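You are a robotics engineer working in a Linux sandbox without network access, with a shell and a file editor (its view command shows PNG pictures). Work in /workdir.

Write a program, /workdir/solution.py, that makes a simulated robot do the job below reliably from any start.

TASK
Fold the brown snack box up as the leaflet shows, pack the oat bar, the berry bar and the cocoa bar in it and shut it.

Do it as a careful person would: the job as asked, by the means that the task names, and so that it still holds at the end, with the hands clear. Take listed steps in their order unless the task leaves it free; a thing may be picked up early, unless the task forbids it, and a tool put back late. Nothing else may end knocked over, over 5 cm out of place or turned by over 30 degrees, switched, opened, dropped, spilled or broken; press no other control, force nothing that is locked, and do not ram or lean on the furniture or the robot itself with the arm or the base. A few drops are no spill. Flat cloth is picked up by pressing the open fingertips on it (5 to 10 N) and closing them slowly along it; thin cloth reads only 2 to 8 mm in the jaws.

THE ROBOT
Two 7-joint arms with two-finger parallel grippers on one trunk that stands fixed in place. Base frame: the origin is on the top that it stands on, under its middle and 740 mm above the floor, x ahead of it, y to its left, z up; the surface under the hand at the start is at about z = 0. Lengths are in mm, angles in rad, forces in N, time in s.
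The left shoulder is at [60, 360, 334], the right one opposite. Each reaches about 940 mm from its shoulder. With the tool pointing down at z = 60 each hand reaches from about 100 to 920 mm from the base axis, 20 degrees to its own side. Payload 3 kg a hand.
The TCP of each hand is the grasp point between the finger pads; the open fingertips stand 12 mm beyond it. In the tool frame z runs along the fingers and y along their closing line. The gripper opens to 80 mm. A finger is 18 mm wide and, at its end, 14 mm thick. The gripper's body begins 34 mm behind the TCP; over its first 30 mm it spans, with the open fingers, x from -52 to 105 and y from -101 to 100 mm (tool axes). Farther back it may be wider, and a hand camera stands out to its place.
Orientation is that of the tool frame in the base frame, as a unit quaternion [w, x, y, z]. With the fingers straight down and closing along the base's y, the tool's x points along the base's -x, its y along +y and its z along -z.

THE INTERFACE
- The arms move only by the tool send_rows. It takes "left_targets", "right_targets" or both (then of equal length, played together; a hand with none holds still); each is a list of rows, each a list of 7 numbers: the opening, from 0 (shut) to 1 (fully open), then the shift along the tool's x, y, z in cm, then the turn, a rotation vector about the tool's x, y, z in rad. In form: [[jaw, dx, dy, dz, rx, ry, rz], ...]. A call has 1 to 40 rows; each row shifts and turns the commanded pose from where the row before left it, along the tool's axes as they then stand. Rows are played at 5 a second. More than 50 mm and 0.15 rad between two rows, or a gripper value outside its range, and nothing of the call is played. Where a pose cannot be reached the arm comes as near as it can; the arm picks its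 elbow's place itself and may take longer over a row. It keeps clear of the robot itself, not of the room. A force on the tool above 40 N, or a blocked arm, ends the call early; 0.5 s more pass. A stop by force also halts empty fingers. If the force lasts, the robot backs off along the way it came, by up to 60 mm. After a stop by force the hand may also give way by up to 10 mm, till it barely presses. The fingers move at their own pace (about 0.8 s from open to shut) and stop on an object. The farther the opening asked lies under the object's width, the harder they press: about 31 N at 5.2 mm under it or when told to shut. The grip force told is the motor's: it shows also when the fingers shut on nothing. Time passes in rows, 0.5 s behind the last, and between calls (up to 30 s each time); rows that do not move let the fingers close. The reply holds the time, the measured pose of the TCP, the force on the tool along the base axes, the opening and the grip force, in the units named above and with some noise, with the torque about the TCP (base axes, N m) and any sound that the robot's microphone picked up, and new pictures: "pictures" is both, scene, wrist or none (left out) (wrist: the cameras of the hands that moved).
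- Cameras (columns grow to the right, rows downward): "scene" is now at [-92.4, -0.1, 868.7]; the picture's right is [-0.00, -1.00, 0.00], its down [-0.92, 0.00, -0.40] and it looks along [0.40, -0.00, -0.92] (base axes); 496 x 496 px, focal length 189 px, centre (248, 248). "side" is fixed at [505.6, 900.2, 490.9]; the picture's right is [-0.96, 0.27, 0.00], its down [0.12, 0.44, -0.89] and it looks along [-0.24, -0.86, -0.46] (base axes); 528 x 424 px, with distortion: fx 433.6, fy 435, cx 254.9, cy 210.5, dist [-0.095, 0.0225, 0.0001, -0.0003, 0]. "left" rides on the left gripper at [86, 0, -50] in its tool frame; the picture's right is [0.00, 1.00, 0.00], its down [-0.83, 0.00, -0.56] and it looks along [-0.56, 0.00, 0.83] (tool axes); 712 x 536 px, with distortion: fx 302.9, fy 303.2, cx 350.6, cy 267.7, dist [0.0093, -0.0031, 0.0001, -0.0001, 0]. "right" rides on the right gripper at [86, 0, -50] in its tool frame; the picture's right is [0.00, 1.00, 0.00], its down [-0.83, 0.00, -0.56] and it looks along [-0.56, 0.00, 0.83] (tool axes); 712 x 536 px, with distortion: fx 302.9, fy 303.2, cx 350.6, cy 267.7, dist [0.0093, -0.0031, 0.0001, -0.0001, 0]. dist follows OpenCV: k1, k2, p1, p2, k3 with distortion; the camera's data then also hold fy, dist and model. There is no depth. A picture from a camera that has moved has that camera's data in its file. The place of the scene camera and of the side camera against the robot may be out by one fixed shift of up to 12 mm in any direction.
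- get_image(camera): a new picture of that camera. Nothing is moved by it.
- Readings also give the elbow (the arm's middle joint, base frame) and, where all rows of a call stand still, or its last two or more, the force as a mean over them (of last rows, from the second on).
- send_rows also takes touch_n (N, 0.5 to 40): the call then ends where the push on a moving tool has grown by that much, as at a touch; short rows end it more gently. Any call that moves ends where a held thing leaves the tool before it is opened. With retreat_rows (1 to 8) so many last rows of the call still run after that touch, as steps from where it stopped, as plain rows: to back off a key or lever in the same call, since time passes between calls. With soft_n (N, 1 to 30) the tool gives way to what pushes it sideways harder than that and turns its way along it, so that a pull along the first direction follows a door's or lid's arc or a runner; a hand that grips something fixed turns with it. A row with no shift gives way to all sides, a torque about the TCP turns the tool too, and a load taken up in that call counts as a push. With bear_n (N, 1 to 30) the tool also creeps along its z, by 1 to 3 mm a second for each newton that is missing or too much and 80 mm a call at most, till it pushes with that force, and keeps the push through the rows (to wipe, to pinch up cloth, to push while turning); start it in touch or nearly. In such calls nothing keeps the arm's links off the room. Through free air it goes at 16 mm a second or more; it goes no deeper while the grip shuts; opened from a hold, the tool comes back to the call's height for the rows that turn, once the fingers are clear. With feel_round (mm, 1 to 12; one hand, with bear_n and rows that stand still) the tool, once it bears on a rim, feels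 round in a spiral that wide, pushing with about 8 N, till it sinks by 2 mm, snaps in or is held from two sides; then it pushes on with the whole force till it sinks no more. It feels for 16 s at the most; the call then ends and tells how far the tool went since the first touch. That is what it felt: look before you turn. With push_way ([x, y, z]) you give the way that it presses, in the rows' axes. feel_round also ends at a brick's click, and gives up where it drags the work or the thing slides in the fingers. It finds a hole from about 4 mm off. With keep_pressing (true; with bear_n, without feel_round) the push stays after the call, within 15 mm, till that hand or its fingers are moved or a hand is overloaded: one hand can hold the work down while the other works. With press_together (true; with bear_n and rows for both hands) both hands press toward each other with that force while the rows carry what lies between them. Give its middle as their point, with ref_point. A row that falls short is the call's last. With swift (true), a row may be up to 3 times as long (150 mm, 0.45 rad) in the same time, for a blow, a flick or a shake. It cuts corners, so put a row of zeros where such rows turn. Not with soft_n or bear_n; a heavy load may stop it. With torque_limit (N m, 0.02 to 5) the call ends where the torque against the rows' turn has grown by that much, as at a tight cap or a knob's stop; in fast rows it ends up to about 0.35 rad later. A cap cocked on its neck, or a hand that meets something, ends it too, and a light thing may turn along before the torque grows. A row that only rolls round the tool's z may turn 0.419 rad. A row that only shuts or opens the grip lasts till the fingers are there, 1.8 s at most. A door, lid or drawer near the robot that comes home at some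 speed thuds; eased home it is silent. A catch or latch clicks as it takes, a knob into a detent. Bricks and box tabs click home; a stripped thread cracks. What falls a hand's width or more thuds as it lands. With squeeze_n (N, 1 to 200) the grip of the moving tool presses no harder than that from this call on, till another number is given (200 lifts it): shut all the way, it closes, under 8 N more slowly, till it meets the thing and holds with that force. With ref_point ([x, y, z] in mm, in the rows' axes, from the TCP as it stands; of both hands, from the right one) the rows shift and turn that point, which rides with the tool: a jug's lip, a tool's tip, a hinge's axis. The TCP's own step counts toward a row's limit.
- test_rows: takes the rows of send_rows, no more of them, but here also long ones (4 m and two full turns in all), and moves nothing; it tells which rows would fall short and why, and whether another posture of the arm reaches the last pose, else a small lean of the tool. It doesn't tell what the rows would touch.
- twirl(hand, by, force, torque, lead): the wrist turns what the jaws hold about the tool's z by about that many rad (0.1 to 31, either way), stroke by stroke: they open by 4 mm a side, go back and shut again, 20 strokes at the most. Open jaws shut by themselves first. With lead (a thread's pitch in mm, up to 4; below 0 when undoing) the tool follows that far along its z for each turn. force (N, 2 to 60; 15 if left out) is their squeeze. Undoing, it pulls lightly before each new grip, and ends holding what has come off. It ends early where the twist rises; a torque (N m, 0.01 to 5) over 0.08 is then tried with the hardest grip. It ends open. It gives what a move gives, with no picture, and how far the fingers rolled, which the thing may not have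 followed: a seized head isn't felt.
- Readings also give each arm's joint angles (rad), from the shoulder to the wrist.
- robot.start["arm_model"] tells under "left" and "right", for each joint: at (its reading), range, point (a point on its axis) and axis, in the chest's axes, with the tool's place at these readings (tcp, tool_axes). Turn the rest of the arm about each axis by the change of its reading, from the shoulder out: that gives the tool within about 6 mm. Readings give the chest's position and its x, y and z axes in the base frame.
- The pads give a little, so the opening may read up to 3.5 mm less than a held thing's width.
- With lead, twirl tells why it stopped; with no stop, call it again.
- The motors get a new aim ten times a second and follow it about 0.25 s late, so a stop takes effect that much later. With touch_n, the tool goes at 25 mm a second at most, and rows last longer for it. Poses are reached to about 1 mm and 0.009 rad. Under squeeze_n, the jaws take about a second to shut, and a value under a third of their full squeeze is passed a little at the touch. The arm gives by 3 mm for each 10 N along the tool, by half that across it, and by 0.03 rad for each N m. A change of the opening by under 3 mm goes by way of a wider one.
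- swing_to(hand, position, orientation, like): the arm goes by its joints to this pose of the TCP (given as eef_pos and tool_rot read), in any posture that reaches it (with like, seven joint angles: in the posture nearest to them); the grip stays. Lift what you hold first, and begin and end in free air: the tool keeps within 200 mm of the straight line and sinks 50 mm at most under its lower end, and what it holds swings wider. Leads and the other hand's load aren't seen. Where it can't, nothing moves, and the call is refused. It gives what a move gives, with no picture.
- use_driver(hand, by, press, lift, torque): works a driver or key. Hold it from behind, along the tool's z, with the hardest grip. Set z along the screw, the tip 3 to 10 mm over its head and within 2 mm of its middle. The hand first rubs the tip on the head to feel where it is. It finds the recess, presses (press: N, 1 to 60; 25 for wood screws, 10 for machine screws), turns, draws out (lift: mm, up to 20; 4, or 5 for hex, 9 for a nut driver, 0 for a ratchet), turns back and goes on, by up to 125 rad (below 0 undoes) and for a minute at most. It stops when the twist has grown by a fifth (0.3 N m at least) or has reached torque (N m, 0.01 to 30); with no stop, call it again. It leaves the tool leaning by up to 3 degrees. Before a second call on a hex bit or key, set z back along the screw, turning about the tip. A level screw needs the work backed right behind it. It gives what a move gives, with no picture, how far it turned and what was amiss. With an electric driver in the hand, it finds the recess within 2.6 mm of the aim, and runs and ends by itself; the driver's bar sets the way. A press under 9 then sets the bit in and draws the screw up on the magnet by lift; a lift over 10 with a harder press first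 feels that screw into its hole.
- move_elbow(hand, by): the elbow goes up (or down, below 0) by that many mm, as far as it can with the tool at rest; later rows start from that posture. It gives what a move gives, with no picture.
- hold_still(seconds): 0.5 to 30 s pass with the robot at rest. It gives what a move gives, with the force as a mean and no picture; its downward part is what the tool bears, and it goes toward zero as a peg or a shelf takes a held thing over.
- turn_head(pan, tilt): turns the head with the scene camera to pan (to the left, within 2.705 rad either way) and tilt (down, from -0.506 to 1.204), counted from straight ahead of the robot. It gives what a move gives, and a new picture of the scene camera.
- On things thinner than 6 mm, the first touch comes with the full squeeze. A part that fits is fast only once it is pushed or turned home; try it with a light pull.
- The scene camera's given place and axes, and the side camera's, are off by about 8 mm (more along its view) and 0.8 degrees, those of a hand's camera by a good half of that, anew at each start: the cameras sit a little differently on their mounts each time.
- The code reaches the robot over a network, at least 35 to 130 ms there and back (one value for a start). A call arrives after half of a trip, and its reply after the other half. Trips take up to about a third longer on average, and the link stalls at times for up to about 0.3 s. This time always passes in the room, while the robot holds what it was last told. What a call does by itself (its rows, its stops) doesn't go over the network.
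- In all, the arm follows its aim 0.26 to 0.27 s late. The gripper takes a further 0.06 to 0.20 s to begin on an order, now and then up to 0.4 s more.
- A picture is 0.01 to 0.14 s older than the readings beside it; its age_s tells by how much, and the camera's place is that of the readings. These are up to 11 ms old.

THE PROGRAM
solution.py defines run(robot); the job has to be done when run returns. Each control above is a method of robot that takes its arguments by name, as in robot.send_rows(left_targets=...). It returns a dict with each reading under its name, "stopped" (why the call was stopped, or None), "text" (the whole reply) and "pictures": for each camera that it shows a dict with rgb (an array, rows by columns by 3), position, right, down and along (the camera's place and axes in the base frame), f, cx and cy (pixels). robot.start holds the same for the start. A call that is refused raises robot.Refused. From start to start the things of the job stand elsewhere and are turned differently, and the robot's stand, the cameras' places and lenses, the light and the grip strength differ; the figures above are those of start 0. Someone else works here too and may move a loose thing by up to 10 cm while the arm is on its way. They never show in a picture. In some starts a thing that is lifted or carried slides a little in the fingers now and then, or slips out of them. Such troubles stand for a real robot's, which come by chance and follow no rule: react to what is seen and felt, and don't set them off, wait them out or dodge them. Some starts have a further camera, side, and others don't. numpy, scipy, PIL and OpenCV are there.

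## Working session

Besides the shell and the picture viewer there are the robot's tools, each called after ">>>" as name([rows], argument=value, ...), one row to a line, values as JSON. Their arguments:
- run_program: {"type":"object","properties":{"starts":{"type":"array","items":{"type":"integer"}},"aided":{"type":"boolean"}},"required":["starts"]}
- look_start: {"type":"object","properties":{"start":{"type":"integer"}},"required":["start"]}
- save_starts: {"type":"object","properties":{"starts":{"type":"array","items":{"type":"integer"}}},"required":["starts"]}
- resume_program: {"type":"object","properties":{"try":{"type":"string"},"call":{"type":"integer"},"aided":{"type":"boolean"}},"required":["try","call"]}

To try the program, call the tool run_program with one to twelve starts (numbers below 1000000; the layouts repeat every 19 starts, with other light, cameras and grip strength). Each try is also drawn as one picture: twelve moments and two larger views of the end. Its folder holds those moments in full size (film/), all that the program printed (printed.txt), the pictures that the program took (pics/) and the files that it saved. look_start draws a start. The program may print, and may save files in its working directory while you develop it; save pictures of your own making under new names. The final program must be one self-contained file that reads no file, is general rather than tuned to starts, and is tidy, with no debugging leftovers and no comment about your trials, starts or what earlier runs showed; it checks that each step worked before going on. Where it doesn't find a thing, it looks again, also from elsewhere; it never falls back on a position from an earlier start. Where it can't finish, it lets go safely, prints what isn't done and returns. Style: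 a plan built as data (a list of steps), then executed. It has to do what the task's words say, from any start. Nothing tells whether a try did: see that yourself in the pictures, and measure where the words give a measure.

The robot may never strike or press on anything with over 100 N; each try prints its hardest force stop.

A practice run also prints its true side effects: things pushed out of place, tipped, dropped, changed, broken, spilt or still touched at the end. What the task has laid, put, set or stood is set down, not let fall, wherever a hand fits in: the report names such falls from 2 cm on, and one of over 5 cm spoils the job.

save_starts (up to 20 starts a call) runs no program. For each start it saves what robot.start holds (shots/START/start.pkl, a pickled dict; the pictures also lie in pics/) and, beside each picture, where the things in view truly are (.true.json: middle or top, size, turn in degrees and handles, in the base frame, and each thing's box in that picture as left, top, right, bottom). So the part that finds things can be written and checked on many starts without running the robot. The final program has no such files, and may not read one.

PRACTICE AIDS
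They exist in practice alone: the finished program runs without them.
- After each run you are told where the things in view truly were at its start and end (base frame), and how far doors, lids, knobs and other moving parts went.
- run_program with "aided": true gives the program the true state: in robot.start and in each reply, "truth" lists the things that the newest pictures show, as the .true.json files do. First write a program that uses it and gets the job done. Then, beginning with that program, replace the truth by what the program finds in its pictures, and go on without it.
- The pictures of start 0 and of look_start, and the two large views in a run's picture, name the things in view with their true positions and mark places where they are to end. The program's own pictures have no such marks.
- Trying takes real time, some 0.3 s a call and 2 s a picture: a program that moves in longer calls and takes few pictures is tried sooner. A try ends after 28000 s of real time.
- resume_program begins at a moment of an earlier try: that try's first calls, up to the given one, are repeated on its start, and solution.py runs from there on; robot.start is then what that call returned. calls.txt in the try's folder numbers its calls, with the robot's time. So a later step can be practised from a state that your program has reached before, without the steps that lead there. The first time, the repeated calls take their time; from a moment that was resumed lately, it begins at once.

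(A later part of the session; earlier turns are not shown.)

```bash
cd /workdir && cat eyes.py
```

```text
# ---------------------------------------------------------------- seeing

class Shape:
    """A flat convex piece with a thickness; points along its rim and the planes that bound it."""

    def __init__(self, outline, thickness, spacing=6):
        corners = np.c_[outline, np.zeros(len(outline))]
        sides = np.roll(corners, -1, 0) - corners
        counts = np.round(norm(sides) / spacing).astype(int)
        outward = np.cross(sides, Z) / norm(sides)[:, None]
        self.rim = np.vstack([corner + side * (np.arange(n)[:, None] + 0.5) / max(n, 1)
                              for corner, side, n in zip(corners, sides, counts)])
        self.outward, self.thickness = np.repeat(outward, counts, 0), thickness
        self.normals, self.levels = np.vstack([outward, Z, -Z]), np.r_[(outward * corners).sum(1), thickness, 0]


def rectangle(size):
    return symmetric([(size[0] / 2, -size[1] / 2), (size[0] / 2, size[1] / 2)])


PANEL_SHAPES = {name: Shape(panel[3], CARD) for name, panel in PANELS.items()}
SHEET = Shape(rectangle((303, 422)), 2, 10)
BAR_BODY, BAR_ENDS = Shape(rectangle((96, 34)), 16, 4), Shape(rectangle((119, 35)), 1, 4)
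BATTERY_SHAPE = Shape(rectangle(BATTERY), BATTERY[2])
# Colours as log(red/green), log(blue/green) and a seventh of log(brightness), less the same for the table.
COLOURS = {'table': vec(0, 0, 0), 'card': vec(0.26, -0.35, 0.02), 'wood': vec(0.4, -0.72, 0.02),
           'pale': vec(0.1, -0.13, 0.07), 'glare': vec(0.02, -0.02, 0.13),
           'oat': vec(0.35, -1.05, 0.02), 'berry': vec(0.6, 0.4, 0), 'cocoa': vec(0.38, -0.24, -0.05)}
GROUNDS = {'card': ['table', 'wood'], 'pale': ['table'], 'oat': ['table'], 'berry': ['table', 'card', 'cocoa'],
           'cocoa': ['table', 'card', 'berry']}
Edges = namedtuple('Edges', 'piece local across distance weight free shift contrast')


def box_pieces(box):
    return [(PANEL_SHAPES[name], R, t) for name, (R, t) in box.placements().items()]


def sheet_pieces(xy, yaw):
    R = rot(Z, yaw)
    return [(SHEET, R @ rot(Y, -60.6), np.r_[xy, 0] + R @ vec(-19.5, 0, 132))]


def thing_pieces(name, place, on_edge=False):
    R, middle = rot(Z, place.yaw) @ rot(X, 90 * on_edge), vec(*place[:3]) + Z * SIZES[name][2 - on_edge] / 2
    shapes = [BATTERY_SHAPE] if name == 'battery' else [BAR_BODY, BAR_ENDS]
    return [(shape, R, middle - R[:, 2] * shape.thickness / 2) for shape in shapes]


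def grid(*axes):
    return np.stack(np.meshgrid(*axes, indexing='ij'), -1).astype(float)


def first_hit(pieces, origin, rays):
    """How far each ray gets before it meets a piece."""
    normals = np.vstack([shape.normals @ R.T for shape, R, _ in pieces])
    levels = np.hstack([shape.levels + shape.normals @ ((t - origin) @ R) for shape, R, t in pieces])
    starts = np.cumsum([0] + [len(shape.levels) for shape, _, _ in pieces[:-1]])
    slopes = np.float32(normals @ rays.T) + np.float32(1e-12)
    depths = np.float32(levels)[:, None] / slopes
    enter = np.maximum.reduceat(np.where(slopes < 0, depths, 0), starts)
    leave = np.minimum.reduceat(np.where(slopes > 0, depths, np.inf), starts)
    return np.where(enter < leave, enter, np.inf).min(0)


class View:
    """One picture, with the place of its camera and the parts of the robot that were in its way."""

    def __init__(self, eyes, camera, picture, robot):
        self.eyes, self.camera, self.picture = eyes, camera, picture
        logs = np.log(cv2.GaussianBlur(np.float32(picture['rgb']), (0, 0), 0.7) + 4)
        self.shade = logs.mean(2)
        self.colour = np.dstack([logs[..., ::2] - logs[..., 1:2], self.shade / 7])
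        self.focal, self.centre = vec(picture['f'], picture.get('fy', picture['f'])), vec(picture['cx'], picture['cy'])
        self.bend = picture.get('dist', (0, 0))[:2]
        origin, axes = self.pose()
        height, width = self.shade.shape
        rays = (np.dstack(np.meshgrid(np.arange(4, width + 4, 8), np.arange(4, height + 4, 8))) - self.centre) / self.focal
        rays = np.dstack([rays / self.distortion(rays), np.ones(rays.shape[:2])])
        centres, radii = (robot[:, :3] - origin) @ axes, robot[:, 3]
        along = rays @ centres.T / norm(rays)[..., None]
        met = (along > 0) & (norm(centres) ** 2 - along ** 2 < radii ** 2) & (norm(centres) > radii + 5)
        self.robot = np.float32(np.where(met, along - radii, 1e4).min(2))
        self.colour -= eyes.table_colour(self)
        self.kinds = np.argmin([norm(self.colour - np.float32(colour)) for colour in COLOURS.values()], 0).astype(np.uint8)
        self.signals = {}

    def pose(self):
        offset = self.eyes.offsets[self.camera]
        axes = np.array([self.picture[name] for name in ('right', 'down', 'along')]).T
        return self.picture['position'] + axes @ offset[:3], axes @ cv2.Rodrigues(np.radians(offset[3:]))[0]

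    def distortion(self, flat):
        square = np.minimum(flat[..., :1] ** 2 + flat[..., 1:] ** 2, 3)
        return 1 + square * (self.bend[0] + square * self.bend[1])

    def project(self, points):
        """Pixels of the points, and whether they are in plain sight."""
        origin, axes = self.pose()
        local = (points - origin) @ axes
        flat = local[..., :2] / np.maximum(local[..., 2:], 1)
        pixels = np.float32(flat * self.distortion(flat) * self.focal + self.centre)
        inside = (local[..., 2] > 15) & (pixels > 3).all(-1) & (pixels < vec(*self.shade.shape[::-1]) - 4).all(-1)
        cells = np.where(inside[..., None], pixels / 8, 0).astype(int)
        return pixels, inside & (self.robot[cells[..., 1], cells[..., 0]] > norm(local))

    def sample(self, image, points, screens=()):
        """What the image holds at the points, and whether they are in sight past these pieces."""
        pixels, seen = self.project(points)
        if screens and seen.any():
            rays = points[seen] - self.pose()[0]
            seen[seen] = first_hit(screens, self.pose()[0], rays) > 1
        pixels = np.where(seen[..., None], pixels + 0.5, 0).astype(int)
        return image[pixels[..., 1], pixels[..., 0]], seen

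    def signal(self, kind):
        """A picture that reads 1 on things of this kind and about 0 on what they lie on."""
        if kind not in self.signals:
            ways = [(COLOURS[ground], (COLOURS[kind] - COLOURS[ground]) * (1, 1, kind != 'card')) for ground in GROUNDS[kind]]
            parts = np.min([(self.colour - start) @ way / (way @ way) for start, way in ways], 0)
            self.signals[kind] = np.float32(np.clip(parts, -0.1, 1.2))
        return self.signals[kind]

    def edges(self, pieces, signal, reach):
        """The rim points in sight, and for each the strongest edge within that many mm across it."""
        origin, _ = self.pose()
        piece = np.hstack([np.full(len(shape.rim), k) for k, (shape, _, _) in enumerate(pieces)])
        local, outward = (np.vstack([getattr(shape, part) for shape, _, _ in pieces]) for part in ('rim', 'outward'))
        R, t, thickness = (np.array(part)[piece] for part in zip(*[(R, t, shape.thickness) for shape, R, t in pieces]))
        outward = (R @ outward[..., None])[..., 0]
        rays = rims = (R @ local[..., None])[..., 0] + t - origin
        across = np.cross(np.cross(R[:, :, 2], outward), rays)
        upper = (across * outward).sum(1) * (across * R[:, :, 2]).sum(1) > 0
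        local, rays = local + (thickness * upper)[:, None] * Z, rays + (thickness * upper)[:, None] * R[:, :, 2]
        across = np.cross(np.cross(R[:, :, 2], outward), rays)
        distance = norm(rays)
        weight = norm(across) / distance
        across /= np.maximum(norm(across), 1e-6)[:, None]
        across *= np.sign((across * (outward + R[:, :, 2] * (2 * upper[:, None] - 1))).sum(1))[:, None]
        # A cut edge that is in sight but not lit from above is dark: only half of it shows the card's colour.
        dark = ((outward * rays).sum(1) < 0) & (outward[:, 2] < 0.5) & (thickness == CARD)
        inset = dark * CARD / 2 * np.abs((across * R[:, :, 2]).sum(1))
        (pixels, seen), grain = self.project(origin + rays), distance / self.focal[0]
        piece, local, rays, across, distance, weight, pixels, grain, inset = (
            part[seen] for part in (piece, local, rays, across, distance, weight, pixels, grain, inset))
        beyond = np.min([first_hit(pieces, origin, (rays + across * out[:, None]) / distance[:, None])
                         for out in (0.5 + 0.5 * grain, 1.5 + 2.5 * grain)], 0)
        # An edge in front of more card tells nothing where a crease lies right behind it.
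        keep, backed = beyond > distance + 6, np.isfinite(beyond)
        backed &= keep
        keep[backed] = distances(rays[backed] * (beyond / distance)[backed, None], rims).min(1) > 7
        piece, local, rays, across, distance, weight, pixels, grain, inset, free = (
            part[keep] for part in (piece, local, rays, across, distance, weight, pixels, grain, inset, np.isinf(beyond)))
        if not keep.any():
            return Edges(piece, local, across, distance, weight, free, distance, distance)
        per_mm = self.project(origin + rays + across)[0] - pixels
        shifts = np.maximum(reach, 1.5 * grain)[:, None] * np.linspace(-1, 1, 21)
        half = np.maximum(np.maximum(1.7 * grain, 0.8), reach / 10)[:, None]
        spots = [np.float32(pixels[:, None] + (shifts + s * half - inset[:, None])[..., None] * per_mm[:, None]) for s in (-1, 1)]
        colour, shade = (np.subtract(*[cv2.remap(image, at, None, cv2.INTER_LINEAR, borderMode=cv2.BORDER_REPLICATE) for at in spots])
                         for image in (self.signal(signal), self.shade))
        contrast = np.where(free[:, None], colour / 0.5, np.abs(shade) / 0.25)
        best = np.argmax(contrast * (1 - 0.25 * np.linspace(-1, 1, 21) ** 2), 1)
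        rows = np.arange(len(best))
        return Edges(piece, local, across, distance, weight * np.where(free, 1, 0.4), free, shifts[rows, best],
                     np.clip(contrast[rows, best], 0, 1))


def adjust(views, model, spread, signal, reaches, trust=None):
    """Least squares on the edges: the changes of the model's figures. The cameras give a little too."""
    eyes, count, cameras = views[0].eyes, len(spread), list(MOUNTING)
    spread = np.r_[spread, eyes.slack * np.ravel(list(MOUNTING.values()))]
    change, eyes.offsets = np.zeros(len(spread)), dict(eyes.mounts)
    for reach in reaches:
        pieces = [model(change[:count] + 0.1 * step) for step in np.eye(count + 1, count, -1)]
        R, t = (np.array([[piece[i] for piece in variant] for variant in pieces]) for i in (1, 2))
        A, b = np.diag(spread ** -2.0), -change / spread ** 2
        for view in views:
            found = view.edges(pieces[0], signal, reach)
            points = (R[:, found.piece] @ found.local[..., None])[..., 0] + t[:, found.piece]
            (origin, axes), k = view.pose(), count + 6 * cameras.index(view.camera)
            J = np.zeros((len(found.piece), len(spread)))
            J[:, :count] = ((points[1:] - points[0]) * found.across).sum(2).T / 0.1
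            J[:, k:k + 6] = -np.c_[found.across @ axes, np.radians(np.cross(points[0] - origin, found.across) @ axes)]
            noise = np.hypot(0.7, 0.7 * found.distance / view.focal[0])
            weight = (0.3 * found.weight * np.clip(2 * found.contrast - 0.5, 0, 1) / noise ** 2
                      / (1 + (found.shift / np.maximum(0.4 * reach, noise)) ** 2))
            weight *= 1 if trust is None else trust[found.piece]
            A, b = A + J.T @ (weight[:, None] * J), b + J.T @ (weight * found.shift)
        change += np.linalg.solve(A, b)
        eyes.offsets = {camera: eyes.mounts[camera] + by for camera, by in zip(cameras, change[count:].reshape(-1, 6))}
    return change[:count]


def agreement(views, pieces, signal, reach=2):
    """For each piece, how much of its rim is in sight and how much of that lies on an edge."""
    found = [view.edges(pieces, signal, reach) for view in views]
    return [sum(np.bincount(e.piece, e.weight * e.contrast ** power, len(pieces)) for e in found) for power in (0, 1)]


def coverage(views, places, points, worth, screens=()):
    """For each place (x, y, yaw) of a thing, what the kinds of colour at these points of it are worth."""
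    worth, score = np.float32([worth.get(kind, 0) for kind in COLOURS]), 0
    flat = places[:, :1] + 1j * places[:, 1:2] + np.exp(1j * np.radians(places[:, 2:])) * (points[:, 0] + 1j * points[:, 1])
    for view in views:
        kinds, seen = view.sample(view.kinds, np.dstack([flat.real, flat.imag, np.broadcast_to(points[:, 2], flat.shape)]), screens)
        score = score + (seen * worth[kinds]).sum(1)
    return score


def peaks(places, scores, count):
    """The best places that differ from each other."""
    for _ in range(count):
        best = places[np.argmax(scores)]
        yield best
        scores = np.where(norm((places - best) * (1, 1, 2)) < 50, -np.inf, scores)


def family(names):
    """Which panels are these or hang on them."""
    found = set(names)
    for name, panel in PANELS.items():
        if panel[0] in found:
            found.add(name)
    return np.array([name in found for name in PANELS])


def settle(views, box, reaches, trust=None, loose=(), bend=True, within=12):
    """Fits the box's place, and the creases that are folded, to the edges nearby."""
    names = [name for name, (R, _) in box.placements().items() if bend and name != 'floor' and (R[2, 2] < 0.999 or name in loose)]

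    def changed(by):
        return box.moved(box.xy + by[:2], box.yaw + by[2]).folded({name: box.angles[name] + d for name, d in zip(names, by[3:])})

    spread = [within, within, within / 3] + [5 if name in loose else 2 if abs(box.angles[name]) > 5 else 1 for name in names]
    return changed(adjust(views, lambda by: box_pieces(changed(by)), spread, 'card', reaches, trust))


def partly(box, angles, part):
    return box.folded({name: box.angles[name] + part * (angle - box.angles[name]) for name, angle in angles.items()})


def best_fold(views, boxes):
    def score(box):
        length, matched = agreement(views, box_pieces(box), 'card', 3.5)
        return (matched - 0.55 * length).sum() - 0.02 * sum(abs(box.angles[name] - boxes[0].angles[name]) for name in PANELS)

    return max(boxes, key=score)


def swept(views, box, name, child=None):
    """Tries all angles for one crease; a child crease takes up the change."""
    angles = np.arange(-55 if 'ear' in name else -5, 125, 2 if name in ('back', 'lid') else 4 if name == 'front' else 6)
    folds = [{name: angle, **({child: box.angles[child] + box.angles[name] - angle} if child else {})} for angle in angles]
    return best_fold(views, [box] + [box.folded(fold) for fold in folds if -6 < fold.get(child, 0) < 125])


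MOUNTING = {'left': (5, 5, 6, 0.5, 0.5, 0.5), 'right': (5, 5, 6, 0.5, 0.5, 0.5), 'scene': (8, 8, 12, 0.9, 0.9, 0.9)}
LINKAGE = np.array([(0, s * y, z, r) for s in (1, -1) for y, z, r in ((8, 3, 14), (10, -10, 14), (16, -22, 13), (20, -32, 14))], float)
TABLE_WIDTH = 1220
TABLE_SPOTS = grid(range(100, 590, 15), range(-600, 500, 15), [0]).reshape(-1, 3)


class Eyes:
    def __init__(self, arms):
        self.arms, self.table, self.table_end = arms, {}, None
        self.mounts, self.slack = dict.fromkeys(MOUNTING, np.zeros(6)), 1
        self.offsets = dict(self.mounts)

    def view(self, camera, picture):
        robot = [MAST + (0, 0, 0, 6)]
        for hand in OTHER:
            (p, R), fingers = self.arms.pose(hand), LINKAGE.copy()
            fingers[:, 1] += np.sign(fingers[:, 1]) * self.arms.width(hand) / 2
            robot += [np.c_[self.arms.body(hand), RADIUS + 8][LINK < (HAND if hand == camera else FINGER)],
                      np.c_[p + fingers[:, :3] @ R.T, fingers[:, 3]]]
        return View(self, camera, picture, np.vstack(robot))

    def take(self, *cameras):
        return [self.view(camera, self.arms.robot.get_image(camera=camera)['pictures'][camera]) for camera in cameras]

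    def table_colour(self, view):
        """The commonest of the bluish colours that this camera's first picture shows where the table is."""
        if view.camera not in self.table:
            colours, seen = view.sample(view.colour, TABLE_SPOTS)
            colours = colours[seen]
            alike = norm(colours[:, None] - colours[::5]) < 0.05
            bluish = colours[::5, 1] - colours[::5, 0] > np.percentile(colours[:, 1] - colours[:, 0], 75) - 0.1
            self.table[view.camera] = np.median(colours[alike[:, np.argmax(alike.sum(0) * bluish)]], 0)
        return self.table[view.camera]

    def screens(self):
        room = self.arms.room
        return sheet_pieces(*room.easel) + box_pieces(room.box)

    def find_table(self, views):
        """The table's right end: its two ends are long straight steps in brightness or colour."""
        ys = np.arange(-950, -400, 4)
        steps = np.zeros(len(ys))
        for view, (side, end) in product(views, ((-1, 0), (1, TABLE_WIDTH))):
            points = grid(range(120, 590, 20), ys + end, [0])[:, :, 0]
            (inner, seen), (outer, also) = (view.sample(view.colour, points + side * out * Y, self.screens()) for out in (-6, 6))
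            step = norm((outer - inner) * (1, 1, 7)) if side > 0 else 7 * (outer - inner)[..., 2] * (norm(outer) < 0.09)
            steps += (np.tanh(step / 0.2) * seen * also * (norm(inner) < 0.06)).sum(0)
        return ys[steps.argmax()] if steps.max() > 10 else None

    def bare(self, views, points):
        """Whether these points are seen to be bare table."""
        found = [view.sample(view.colour, points, self.screens()) for view in views]
        on_table = (points[:, 1] > self.table_end + 10) & (points[:, 1] < self.table_end + TABLE_WIDTH - 10)
        return (on_table & np.any([seen & (norm(colour) < 0.09) for colour, seen in found], 0)).all()

    def find_leaflet(self, views):
        _, R, t = sheet_pieces((0, 0), 0)[0]
        inside = (SHEET.rim - 11 * SHEET.outward)[::2] @ R.T + t
        outside = (SHEET.rim + 14 * SHEET.outward)[::3] @ R.T + t
        places = grid(range(250, 640, 12), range(-420, 360, 12), range(-25, 26, 5)).reshape(-1, 3)
        scene = [view for view in views if view.camera == 'scene']
        scores = (coverage(scene, places, inside, {'pale': 1, 'table': -1, 'card': -0.5})
                  + coverage(scene, places, outside[outside[:, 2] < 40], {'table': 1}))
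        x, y, yaw = places[np.argmax(scores)]
        by = adjust(views, lambda by: sheet_pieces((x + by[0], y + by[1]), yaw + by[2]), (20, 20, 5), 'pale', (20, 14, 9, 6, 4))
        place = vec(x, y) + by[:2], yaw + by[2]
        length, matched = agreement(views, sheet_pieces(*place), 'pale', 4)
        self.debug = (length, matched, scores.max(), by)
        return place if matched.sum() > max(40, 0.5 * length.sum()) else None

    def find_thing(self, views, name):
        """Where a bar or the battery lies."""
        kind, (length, width, height) = 'pale' if name == 'battery' else name, SIZES[name]
        room, screens = self.arms.room, self.screens()
        self.debug = []
        spots = grid(range(-20, 600, 8), self.table_end + np.arange(10, TABLE_WIDTH, 8), [0]).reshape(-1, 3)
        dense = coverage(views, spots, grid((-9, 9), (-9, 9), [0.7 * height]).reshape(-1, 3), {kind: 1}, screens)
        places = np.array([(x, y, yaw) for x, y, _ in spots[np.argsort(-dense)[:np.clip((dense > 1).sum(), 1, 250)]] for yaw in range(0, 180, 12)])
        inside = grid(np.linspace(-0.45, 0.45, 9) * length, (-0.35 * width, 0.35 * width), [0.6 * height]).reshape(-1, 3)
        outside = np.vstack([grid(np.linspace(-0.4, 0.4, 4) * length, (-width / 2 - 16, width / 2 + 16), [height / 2]),
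                             grid((-length / 2 - 14, length / 2 + 14), (-8, 8), [height / 2])]).reshape(-1, 3)
        scores = (coverage(views, places, inside, {kind: 1, 'table': -1}, screens)
                  + coverage(views, places, outside, {kind: -1}, screens))
        found = []
        for (x, y, yaw), on_edge in product(peaks(places, scores, 2), (False, True)):
            z = CARD * (block_gap(vec(x, y, 0)[None], 0, room.box.blocks()) < 2)
            by = adjust(views, lambda by: thing_pieces(name, Place(x + by[0], y + by[1], z, yaw + by[2]), on_edge), (15, 15, 15), kind,
                        (16, 12, 9, 6, 4, 3, 2))
            place = Place(x + by[0], y + by[1], z, yaw + by[2])
            sights = [np.sum(agreement([view], thing_pieces(name, place, on_edge), kind, 2.5), 1) for view in views]
            shares = [matched / max(length, 75) for length, matched in sights]
            coloured = coverage(views, vec(place.x, place.y, place.yaw)[None], inside, {kind: 1}, screens)[0] / len(inside)
            self.debug.append((round(max(shares),2), round(coloured,2)))
            if max(shares) > 0.55 and coloured > 0.35:
                found.append((sum(shares) + coloured - 0.15 * on_edge, place))
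        return max(found)[1] if found else None

    def find_box(self, views, box, panels=(), expected=None):
        """Like fit_box, for a box that may lie anywhere."""
        turn = 88 if abs(box.angles['lid']) < 45 and not expected else 40
        places = grid(range(0, 520, 14), range(-420, 460, 14), box.yaw + np.arange(-turn, turn + 1, 8)).reshape(-1, 3)
        found, worth = [], {'card': 1, 'table': -1.5, 'pale': -1.5, 'glare': -1, 'wood': -1}
        for guess in [partly(box, expected, part) for part in (0, 0.35, 0.7, 1)] if expected else [box]:
            inside = np.vstack([(shape.rim - 9 * shape.outward)[2::8] @ R.T + t for shape, R, t in box_pieces(guess.moved((0, 0), 0))])
            likely = places[np.argsort(-coverage(views, places, inside[::8], worth))[:3000]]
            for x, y, yaw in peaks(likely, coverage(views, likely, inside, worth), 3):
                near = settle(views, guess.moved((x, y), yaw), (25, 18, 12), bend=False)
                length, matched = agreement(views, box_pieces(near), 'card', 6)
                found.append(((matched - 0.3 * length).sum(), near))
        near = max(found, key=lambda pair: pair[0])[1]
        return self.fit_box(views, box.moved(near.xy, near.yaw), panels, expected)

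    def calibrate(self, views, box):
        """Fits the cameras' mounts to their pictures of the flat blank; returns the blank if they then agree."""
        by = adjust(views, lambda by: box_pieces(box.moved(box.xy + by[:2], box.yaw + by[2])), (20, 20, 5), 'card',
                    (22, 16, 12, 8, 5, 3, 2, 2))
        box = box.moved(box.xy + by[:2], box.yaw + by[2])
        for camera in MOUNTING:
            length, matched = agreement([view for view in views if view.camera == camera], box_pieces(box), 'card')
            if np.sum(matched) < max(60, 0.8 * np.sum(length)):
                return None
        self.mounts, self.slack = dict(self.offsets), 0.2
        return box

    def fit_box(self, views, box, panels=(), expected=None, least=0.7):
        """The box close to where it is thought to be, with those creases measured anew; None if it is not there."""
        if not views:
            return None
        close = [view for view in views if view.camera != 'scene'] or views
        trust = family(['back' if box.angles['floor'] else 'floor'])
        before, box, fits = box, box.folded(expected or {}), []
        for reaches, within, bonus in (((14, 9, 5, 3), 12, 1), ((4, 3), 1.5, 1.04)):
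            fit = settle(views, box, reaches, trust & ~family(panels), within=within)
            fits.append((bonus * agreement(views, box_pieces(fit), 'card')[1] @ (trust & ~family(panels)), within, fit, self.offsets))
        _, within, box, self.offsets = max(fits)
        if expected and len(expected) > 1:
            box = best_fold(close, [partly(before, expected, part).moved(box.xy, box.yaw) for part in np.linspace(1, 0, 40)])
        sweeps = [(name,) for name in panels] + [(PANELS[name][0], name) for name in panels if PANELS[name][0] in panels]
        for names in sweeps + sweeps[:len(panels)] * (len(panels) > 1):
            box = swept(close, box, *names)
        for _ in range(2):
            box = settle(views, box, (6, 4, 2.5), trust, panels, within=within / 2)
            length, matched = agreement(close, box_pieces(box), 'card')
            astray = [name for name, seen, good in zip(PANELS, length * trust, matched) if seen > 3 and good < 0.5 * seen]
            astray = [name for name in astray if 'ear' in name or (expected and name != 'floor')]
            if not astray:
                break
            for name in astray:
                box = swept(close, box, name)
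        self.debug = (length @ trust, matched @ trust, length @ family(panels), matched @ family(panels), astray)
        return box if matched @ trust > max(10, least * length @ trust) else None
```

```bash
cd /workdir && sed -n 1,330p job.py
```

```text
# ---------------------------------------------------------------- the job

ATTEMPTS = 5
LEAFLET_ASIDE = 512         # the leaflet stands this far out while the box is folded
WORK_AREA = [(0, -425), (425, -425), (425, 345), (0, 345)]
SURVEY = [(330, 440), (400, -450), (230, 0), (200, 520), (200, -520), (480, 250), (480, -250), (200, 250), (200, -250)]
BAR_IGNORES = ('box', 'ahead')
IN_TRAY = {'oat': (-62, -62), 'berry': (0, -25), 'cocoa': (38, 38)}     # v where a bar is set down and where it ends


class Job:
    def __init__(self, robot):
        self.room = Room()
        self.arms = Arms(robot, self.room)
        self.eyes = Eyes(self.arms)
        self.places, self.leaflet_home, self.first_views, self.overview = {}, None, [], (None, [])

    @property
    def box(self):
        return self.room.box

    # ---- looking

    def view(self, targets, distance=300, hands=OTHER, azimuth=None):
        """A picture of one of the targets by a hand's camera, if one can get there."""
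        def effort(way):
            (p, R), (q, S) = way.poses[0], self.arms.aim[way.hand]
            return norm(p - q) / 60 + (3 * norm(rotvec(R.T @ S)) if azimuth is None else abs(wrap(way.detail - azimuth)) / 3)

        ways = [way._replace(cost=way.cost + effort(way)) for target in targets for way in viewing_ways(target, distance, hands)]
        track = self.arms.choose(ways)
        if not track:
            return []
        self.arms.park(OTHER[track.way.hand])
        return self.eyes.take(self.arms.begin(track))

    def viewpoints(self):
        """Pictures of the table from ever other places."""
        for hand in OTHER:
            self.arms.park(hand)
        if self.overview[0] is not self.arms.reply:
            self.overview = (self.arms.reply, self.eyes.take('scene', *OTHER))
        yield self.overview[1]
        for target in SURVEY:
            yield self.view([vec(*target, 0)], 400) + self.eyes.take('scene')

    def search(self, what, find):
        for views in self.viewpoints():
            found = find(views)
            if found is not None:
                return found
        raise Trouble(f'the {what} is nowhere to be seen')

    def locate_bar(self, name):
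        self.note(name, self.search(f'{name} bar', lambda views: self.eyes.find_thing(views, name)))

    def note(self, name, place):
        self.places[name], self.room.things[name] = place, block(place, SIZES[name])

    def confirm(self, *hands, panels=(), within=8):
        """Makes sure that the box still lies where the hands have come to, and takes its exact place."""
        before, views = self.box, self.eyes.take(*hands)
        box = self.eyes.fit_box(views, before, panels) or self.eyes.fit_box(views + self.eyes.take('scene'), before, panels)
        if box is not None:
            self.room.box = box
        if box is None or norm(box.xy - before.xy) > within or abs(box.yaw - before.yaw) > within / 2.5:
            raise Trouble('the box is not where it was')

    def inspect(self, panels=(), expected=None):
        """Looks at the box from above and measures those creases."""
        for azimuth, distance in ((None, 300), (90, 330), (180, 380)):
            points = self.box.outline(panels or ['floor'])
            target = (points.min(0) + points.max(0) + self.box.at(0, 0, 0)) / 3 * (1, 1, 0) + 30 * Z
            views = self.view([target], distance, azimuth=azimuth) + self.eyes.take('scene')
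            box = (self.eyes.fit_box(views, self.box, panels, expected, 0.9)
                   or self.eyes.find_box(views, self.box, panels, expected))
            if box:
                self.room.box = box
                return
        self.room.box = self.search('box', lambda views: self.eyes.find_box(views, self.box, panels, expected))

    def find_things(self):
        for hand in OTHER:
            self.arms.rise(hand, 360)
        self.room.easel, self.first_views = self.search('leaflet', lambda views: (place := self.eyes.find_leaflet(views)) and (place, views))
        self.leaflet_home = self.room.easel
        self.room.box = self.search('box', lambda views: self.eyes.find_box(views, self.box))
        self.find_wall()

    def find_wall(self):
        self.eyes.table_end = self.search("table's end", self.eyes.find_table)
        self.room.wall = self.eyes.table_end - 32

    def calibrate(self):
        """Views of the flat blank from several sides show how the cameras really sit."""
        self.room.box = self.search('box', lambda views: self.eyes.find_box(views, self.box))
        middles = [self.box.at(u, v, 0) for u, v in ((0, -70), (60, 20), (-60, 20), (60, -160), (-60, -160))]
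        corners = [self.box.at(u, v, 0) for u in (95, -95) for v in (150, -145, -300)]
        views = []
        for hand, (targets, distance, azimuth) in product(OTHER, ((middles, 350, 0), (corners, 150, 90), (middles, 280, 180),
                                                                  (corners, 150, -90), (middles, 230, -90))):
            views += self.view([p for p in targets if p[0] > 90], distance, [hand], azimuth)
        views += next(self.viewpoints())
        box = self.eyes.calibrate(views, self.box)
        if not box:
            raise Trouble('the pictures of the blank do not agree')
        self.room.box, self.leaflet_home = box, self.eyes.find_leaflet(self.first_views) or self.leaflet_home
        self.room.easel = self.search('leaflet', self.eyes.find_leaflet)
        self.find_wall()
        battery = self.eyes.find_thing(views[-3:], 'battery')
        if battery:
            self.note('battery', battery)

    # ---- making room

    def move_leaflet(self, goal):
        arms = self.arms
        for attempt in range(3):
            self.room.easel = xy, yaw = self.search('leaflet', self.eyes.find_leaflet)
            if norm(xy - goal[0]) < 12 + 6 * attempt and abs(yaw - goal[1]) < 3 + attempt:
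                return
            track = arms.choose(leaflet_ways((xy, yaw), goal), ('easel', 'ahead'))
            if not track or attempt == 2:
                raise Trouble('the leaflet does not get to its place')
            hand, side = arms.begin(track), track.way.detail
            seen = self.eyes.find_leaflet(self.eyes.take('scene', OTHER[hand]))
            if seen is None or norm(seen[0] - xy) < 20:
                if arms.move(hand, track.way.poses[1], touch_n=4, may_stop=True):
                    arms.move(hand, (*on_leaflet(xy, yaw, side), 0.3), step=6)
                    arms.grip(hand, 0.0)
                    arms.move(hand, on_leaflet(xy, yaw, side, lift=3), on_leaflet(*goal, side, lift=3),
                              on_leaflet(*goal, side), step=8, may_stop=True)
                    arms.grip(hand, 0.8)
                    arms.shift(hand, on_leaflet(*goal, side, before=12)[0] - on_leaflet(*goal, side)[0])
                arms.shift(hand, -70 * arms.aim[hand][1][:, 2], step=20)
            arms.rise(hand, 340)

    def set_leaflet_aside(self):
        self.move_leaflet((vec(LEAFLET_ASIDE, self.leaflet_home[0][1]), 0))

    def put_leaflet_back(self):
        if self.leaflet_home:
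            self.move_leaflet(self.leaflet_home)

    def make_way_for_leaflet(self):
        """Draws the box toward the robot till the leaflet's place is free."""
        if self.leaflet_home:
            xy, yaw = self.leaflet_home
            foot = xy[0] - 96.5 - 210 * abs(sin(yaw))
            by = min(self.box.outline()[:, 0].max() + 15 - foot, self.box.xy[0] - 150)
            if by > 10 and self.box.angles['lid'] > 75:
                self.draw_back(by)
            elif by > 10:
                self.bring(self.box.moved(self.box.xy - (by, 0), self.box.yaw))

    def work_area(self):
        return cv2.convexHull(np.float32([*WORK_AREA, *self.box.outline()[:, :2]]))

    def clear_bar(self, name):
        for other in IN_TRAY:
            if other == name or other not in self.places:
                self.locate_bar(other)
        if reaches_into(self.places[name], self.work_area()):
            self.park_bar(name)
            self.locate_bar(name)
            if reaches_into(self.places[name], self.work_area()):
                raise Trouble(f'the {name} bar is still in the way')

    def park_bar(self, name):
        """Lays a bar on a bare piece of table beside the work, where a hand gets at it easily."""
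        place, area = self.places[name], self.work_area()
        self.room.things.pop(name, None)
        picks = self.arms.options(bar_ways([(place, 0)], (0, 18, -18, 36, -30), OTHER, 45), BAR_IGNORES)
        if not picks:
            return self.drag_bar(name)
        spots = [Place(x, y, 0, yaw) for x, y, yaw in product(range(190, 570, 30), range(-680, 640, 30), (0, 90))
                 if x < 500 or abs(y - self.room.easel[0][1]) > 420]
        spots = [(spot, norm(vec(*spot[:2]) - place[:2]) / 25) for spot in spots if not reaches_into(spot, area, 15)
                 and block_gap(footprint(spot), 0, self.room.things.values()) > 35]
        for views in self.viewpoints():
            bare = [(spot, cost) for spot, cost in spots if self.eyes.bare(views, footprint(spot, 150, 96))]
            handy = {t.way.detail[0]._replace(yaw=t.way.detail[0].yaw % 180): t.way.cost
                     for t in self.arms.options(bar_ways(bare, (0,), OTHER, 65), BAR_IGNORES) if t.room > 12}
            if self.move_bar(name, picks, list(handy.items()), 45):
                return
        raise Trouble(f'no free place for the {name} bar')

    def drag_bar(self, name):
        """Draws a bar away from the leaflet, where a hand cannot get astride it."""
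        place = self.places[name]
        track = self.arms.choose(dragging_ways(place, vec(-15, 45 * np.sign(place.y - self.room.easel[0][1]), 0)), BAR_IGNORES)
        if not track:
            raise Trouble(f'the {name} bar is out of reach')
        hand = self.arms.begin(track)
        by = vec(*self.confirm_bar(hand, name, place)[:3]) - place[:3]
        self.drag(hand, *[(p + by, R) for p, R in track.way.poses[1:]], 5)

    def confirm_bar(self, hand, name, place):
        seen = self.eyes.find_thing(self.eyes.take(hand), name)
        if seen is None or norm(vec(*seen[:2]) - place[:2]) > 30 or abs(wrap(seen.yaw - place.yaw, 180)) > 20:
            raise Trouble(f'the {name} bar is not where it was')
        return seen._replace(yaw=place.yaw + wrap(seen.yaw - place.yaw, 180))

    def move_bar(self, name, picks, goals, lift):
        """Picks a bar up and sets it down at one of the goals; returns the hand, or None if none can."""
        arms = self.arms
        puts = {(hand, lean): arms.options(bar_ways(goals, (lean,), (hand,), lift), BAR_IGNORES)[:40]
                for hand, lean in {(pick.way.hand, pick.way.detail[1]) for pick in picks}}
        pairs = [(merit(min(pick.room, put.room), pick.cost + put.cost + 4 * norm(put.Q[-1] - pick.Q[-1])), pick, put)
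                 for pick in picks for put in puts[pick.way.hand, pick.way.detail[1]]]
        if not pairs:
            return None
        _, pick, put = max(pairs, key=lambda pair: pair[0])
        hand, (start, lean) = pick.way.hand, pick.way.detail
        arms.park(OTHER[hand])
        arms.begin(pick)
        start, goal = self.confirm_bar(hand, name, start), put.way.detail[0]
        arms.move(hand, on_bar(start, lean, 40))
        arms.move(hand, on_bar(start, lean), touch_n=4)
        arms.grip(hand, 0.0, squeeze_n=16)
        self.room.carrier = hand
        for motion in (lambda: arms.move(hand, on_bar(start, lean, lift), step=20), lambda: arms.glide(hand, put.Q[-1]),
                       lambda: arms.move(hand, on_bar(goal, lean, 24), step=20)):
            if arms.width(hand) < 12:
                raise Trouble(f'the {name} bar is not in the fingers')
            motion()
        arms.move(hand, on_bar(goal, lean, -1), touch_n=3, may_stop=True)
        self.set_down(hand)
        self.note(name, goal)
        return hand

    def set_down(self, hand):
        self.room.carrier = None
        self.arms.grip(hand, min(1.0, (max(self.arms.width(hand), 34) + 12) / 80), squeeze_n=200)
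        self.arms.rise(hand)

    def bring(self, goal):
        """Takes the box to where both hands can work on it; with a wall to grip, that goes exactly."""
        walled, battery = self.box.angles['side+'] > 65, self.places.get('battery')
        while battery and block_gap(footprint(battery, *BATTERY[:2]) + CARD * Z, 0, goal.blocks()) < 10:
            goal = goal.moved(goal.xy - (5, 0), goal.yaw)
        for _ in range(10):
            if norm(goal.xy - self.box.xy) < 9 and abs(goal.yaw - self.box.yaw) < (2.5 if walled else 24):
                return
            (self.carry if walled else self.slide)(goal)
        raise Trouble('the box does not get to its place')

    def reach_box(self, ways, ignore=(), within=15):
        """Has a hand ready for the best of these ways, which it returns."""
        track = self.arms.choose(ways, ignore)
        if not track:
            raise Trouble('no hand gets at the box')
        self.confirm(self.arms.begin(track), within=within)
        return track.way

    def drag(self, hand, start, end, force):
        """Presses the fingertips on a thing and slides it over the table."""
        arms = self.arms
        arms.move(hand, (start[0] + 5 * Z, start[1]))
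        arms.move(hand, still=10, bear_n=force, push=-Z)
        arms.shift(hand, end[0] - start[0], step=4, bear_n=force, push=-Z, may_stop=True)
        arms.rise(hand, start[0][2] + 70)

    def slide(self, goal):
        way = self.reach_box(sliding_ways(self.box, goal), within=8)
        self.drag(way.hand, *way.poses[1:3], 10)
        self.room.box = way.detail
        self.inspect()

    def carry(self, goal):
        arms = self.arms
        way = self.reach_box([way._replace(cost=way.cost + 40 * (parts - 1), detail=(*way.detail, parts))
                              for parts in (1, 2, 4) for way in carrying_ways(self.box, stops(self.box, goal, parts)[1])])
        hand, (*grip, parts) = way.hand, way.detail
        end = stops(self.box, goal, parts)[1]
        count = math.ceil(max(norm(end.xy - self.box.xy) / 15, abs(end.yaw - self.box.yaw) / 4, 1))
        path = [on_wall(stop, *grip) for stop in stops(self.box, end, count)]
        arms.move(hand, path[0])
        arms.grip(hand, 0.0)
        arms.move(hand, *path[1:], may_stop=True)
        self.room.box = end
        arms.grip(hand, 0.5)
        arms.rise(hand)
        self.confirm(hand, within=30)

    def draw_back(self, by):
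        way = self.reach_box(hooking_ways(self.box, by), ('easel', 'box'), within=4)
        self.arms.move(way.hand, way.poses[1], touch_n=5)
        self.arms.move(way.hand, way.poses[2], step=8)
        self.arms.shift(way.hand, 6 * X)
        self.arms.rise(way.hand, 120)
        self.room.box = self.box.moved(self.box.at(-by, 0, 0), self.box.yaw)
        self.inspect()

    # ---- folding

    def plan_pair(self, workers, holders, extra=lambda worker, holder: 0, ignore=(), then=None):
        holders, box = self.room.tracks(holders, ignore), self.box
        self.room.box = then or box
        workers, self.room.box = self.room.tracks(workers), box
        worker, holder, room = best_pair(workers, holders, extra)
        if room < LEAST_ROOM:
            raise Trouble('there is no room for both hands')
        return worker, holder

    def begin_pair(self, *ways, ignore=(), panels=()):
        worker, holder = self.plan_pair(*ways, ignore=ignore)
        self.arms.engaged.add(self.arms.begin(worker))
        self.arms.begin(holder)
        self.arms.engaged.clear()
        self.confirm(*OTHER, panels=panels)
        return worker.way, holder.way

    def hold(self, hand, pose, force=25):
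        """Presses the card on the table till this hand moves again."""
        self.arms.move(hand, (pose[0] + Z * (6 + 9 * abs(pose[1][2, 0])), pose[1]), step=25)
        self.arms.move(hand, still=8, bear_n=7, push=-Z)
        self.arms.shift(hand, -Z * (force - 7) / 6)
        self.arms.move(hand, still=4, bear_n=force, push=-Z, keep_pressing=True)
        self.arms.engaged.add(hand)

    def hold_for(self, *ways, force=25, **options):
        """Holds the card down with one hand and has the other ready; returns that one's way."""
        worker, holder = self.begin_pair(*ways, **options)
        u, v, azimuth, lean = holder.detail
        self.hold(holder.hand, tips_at(self.box, vec(u, v, CARD), down(azimuth, lean)), force)
        return worker.hand, worker.detail
```

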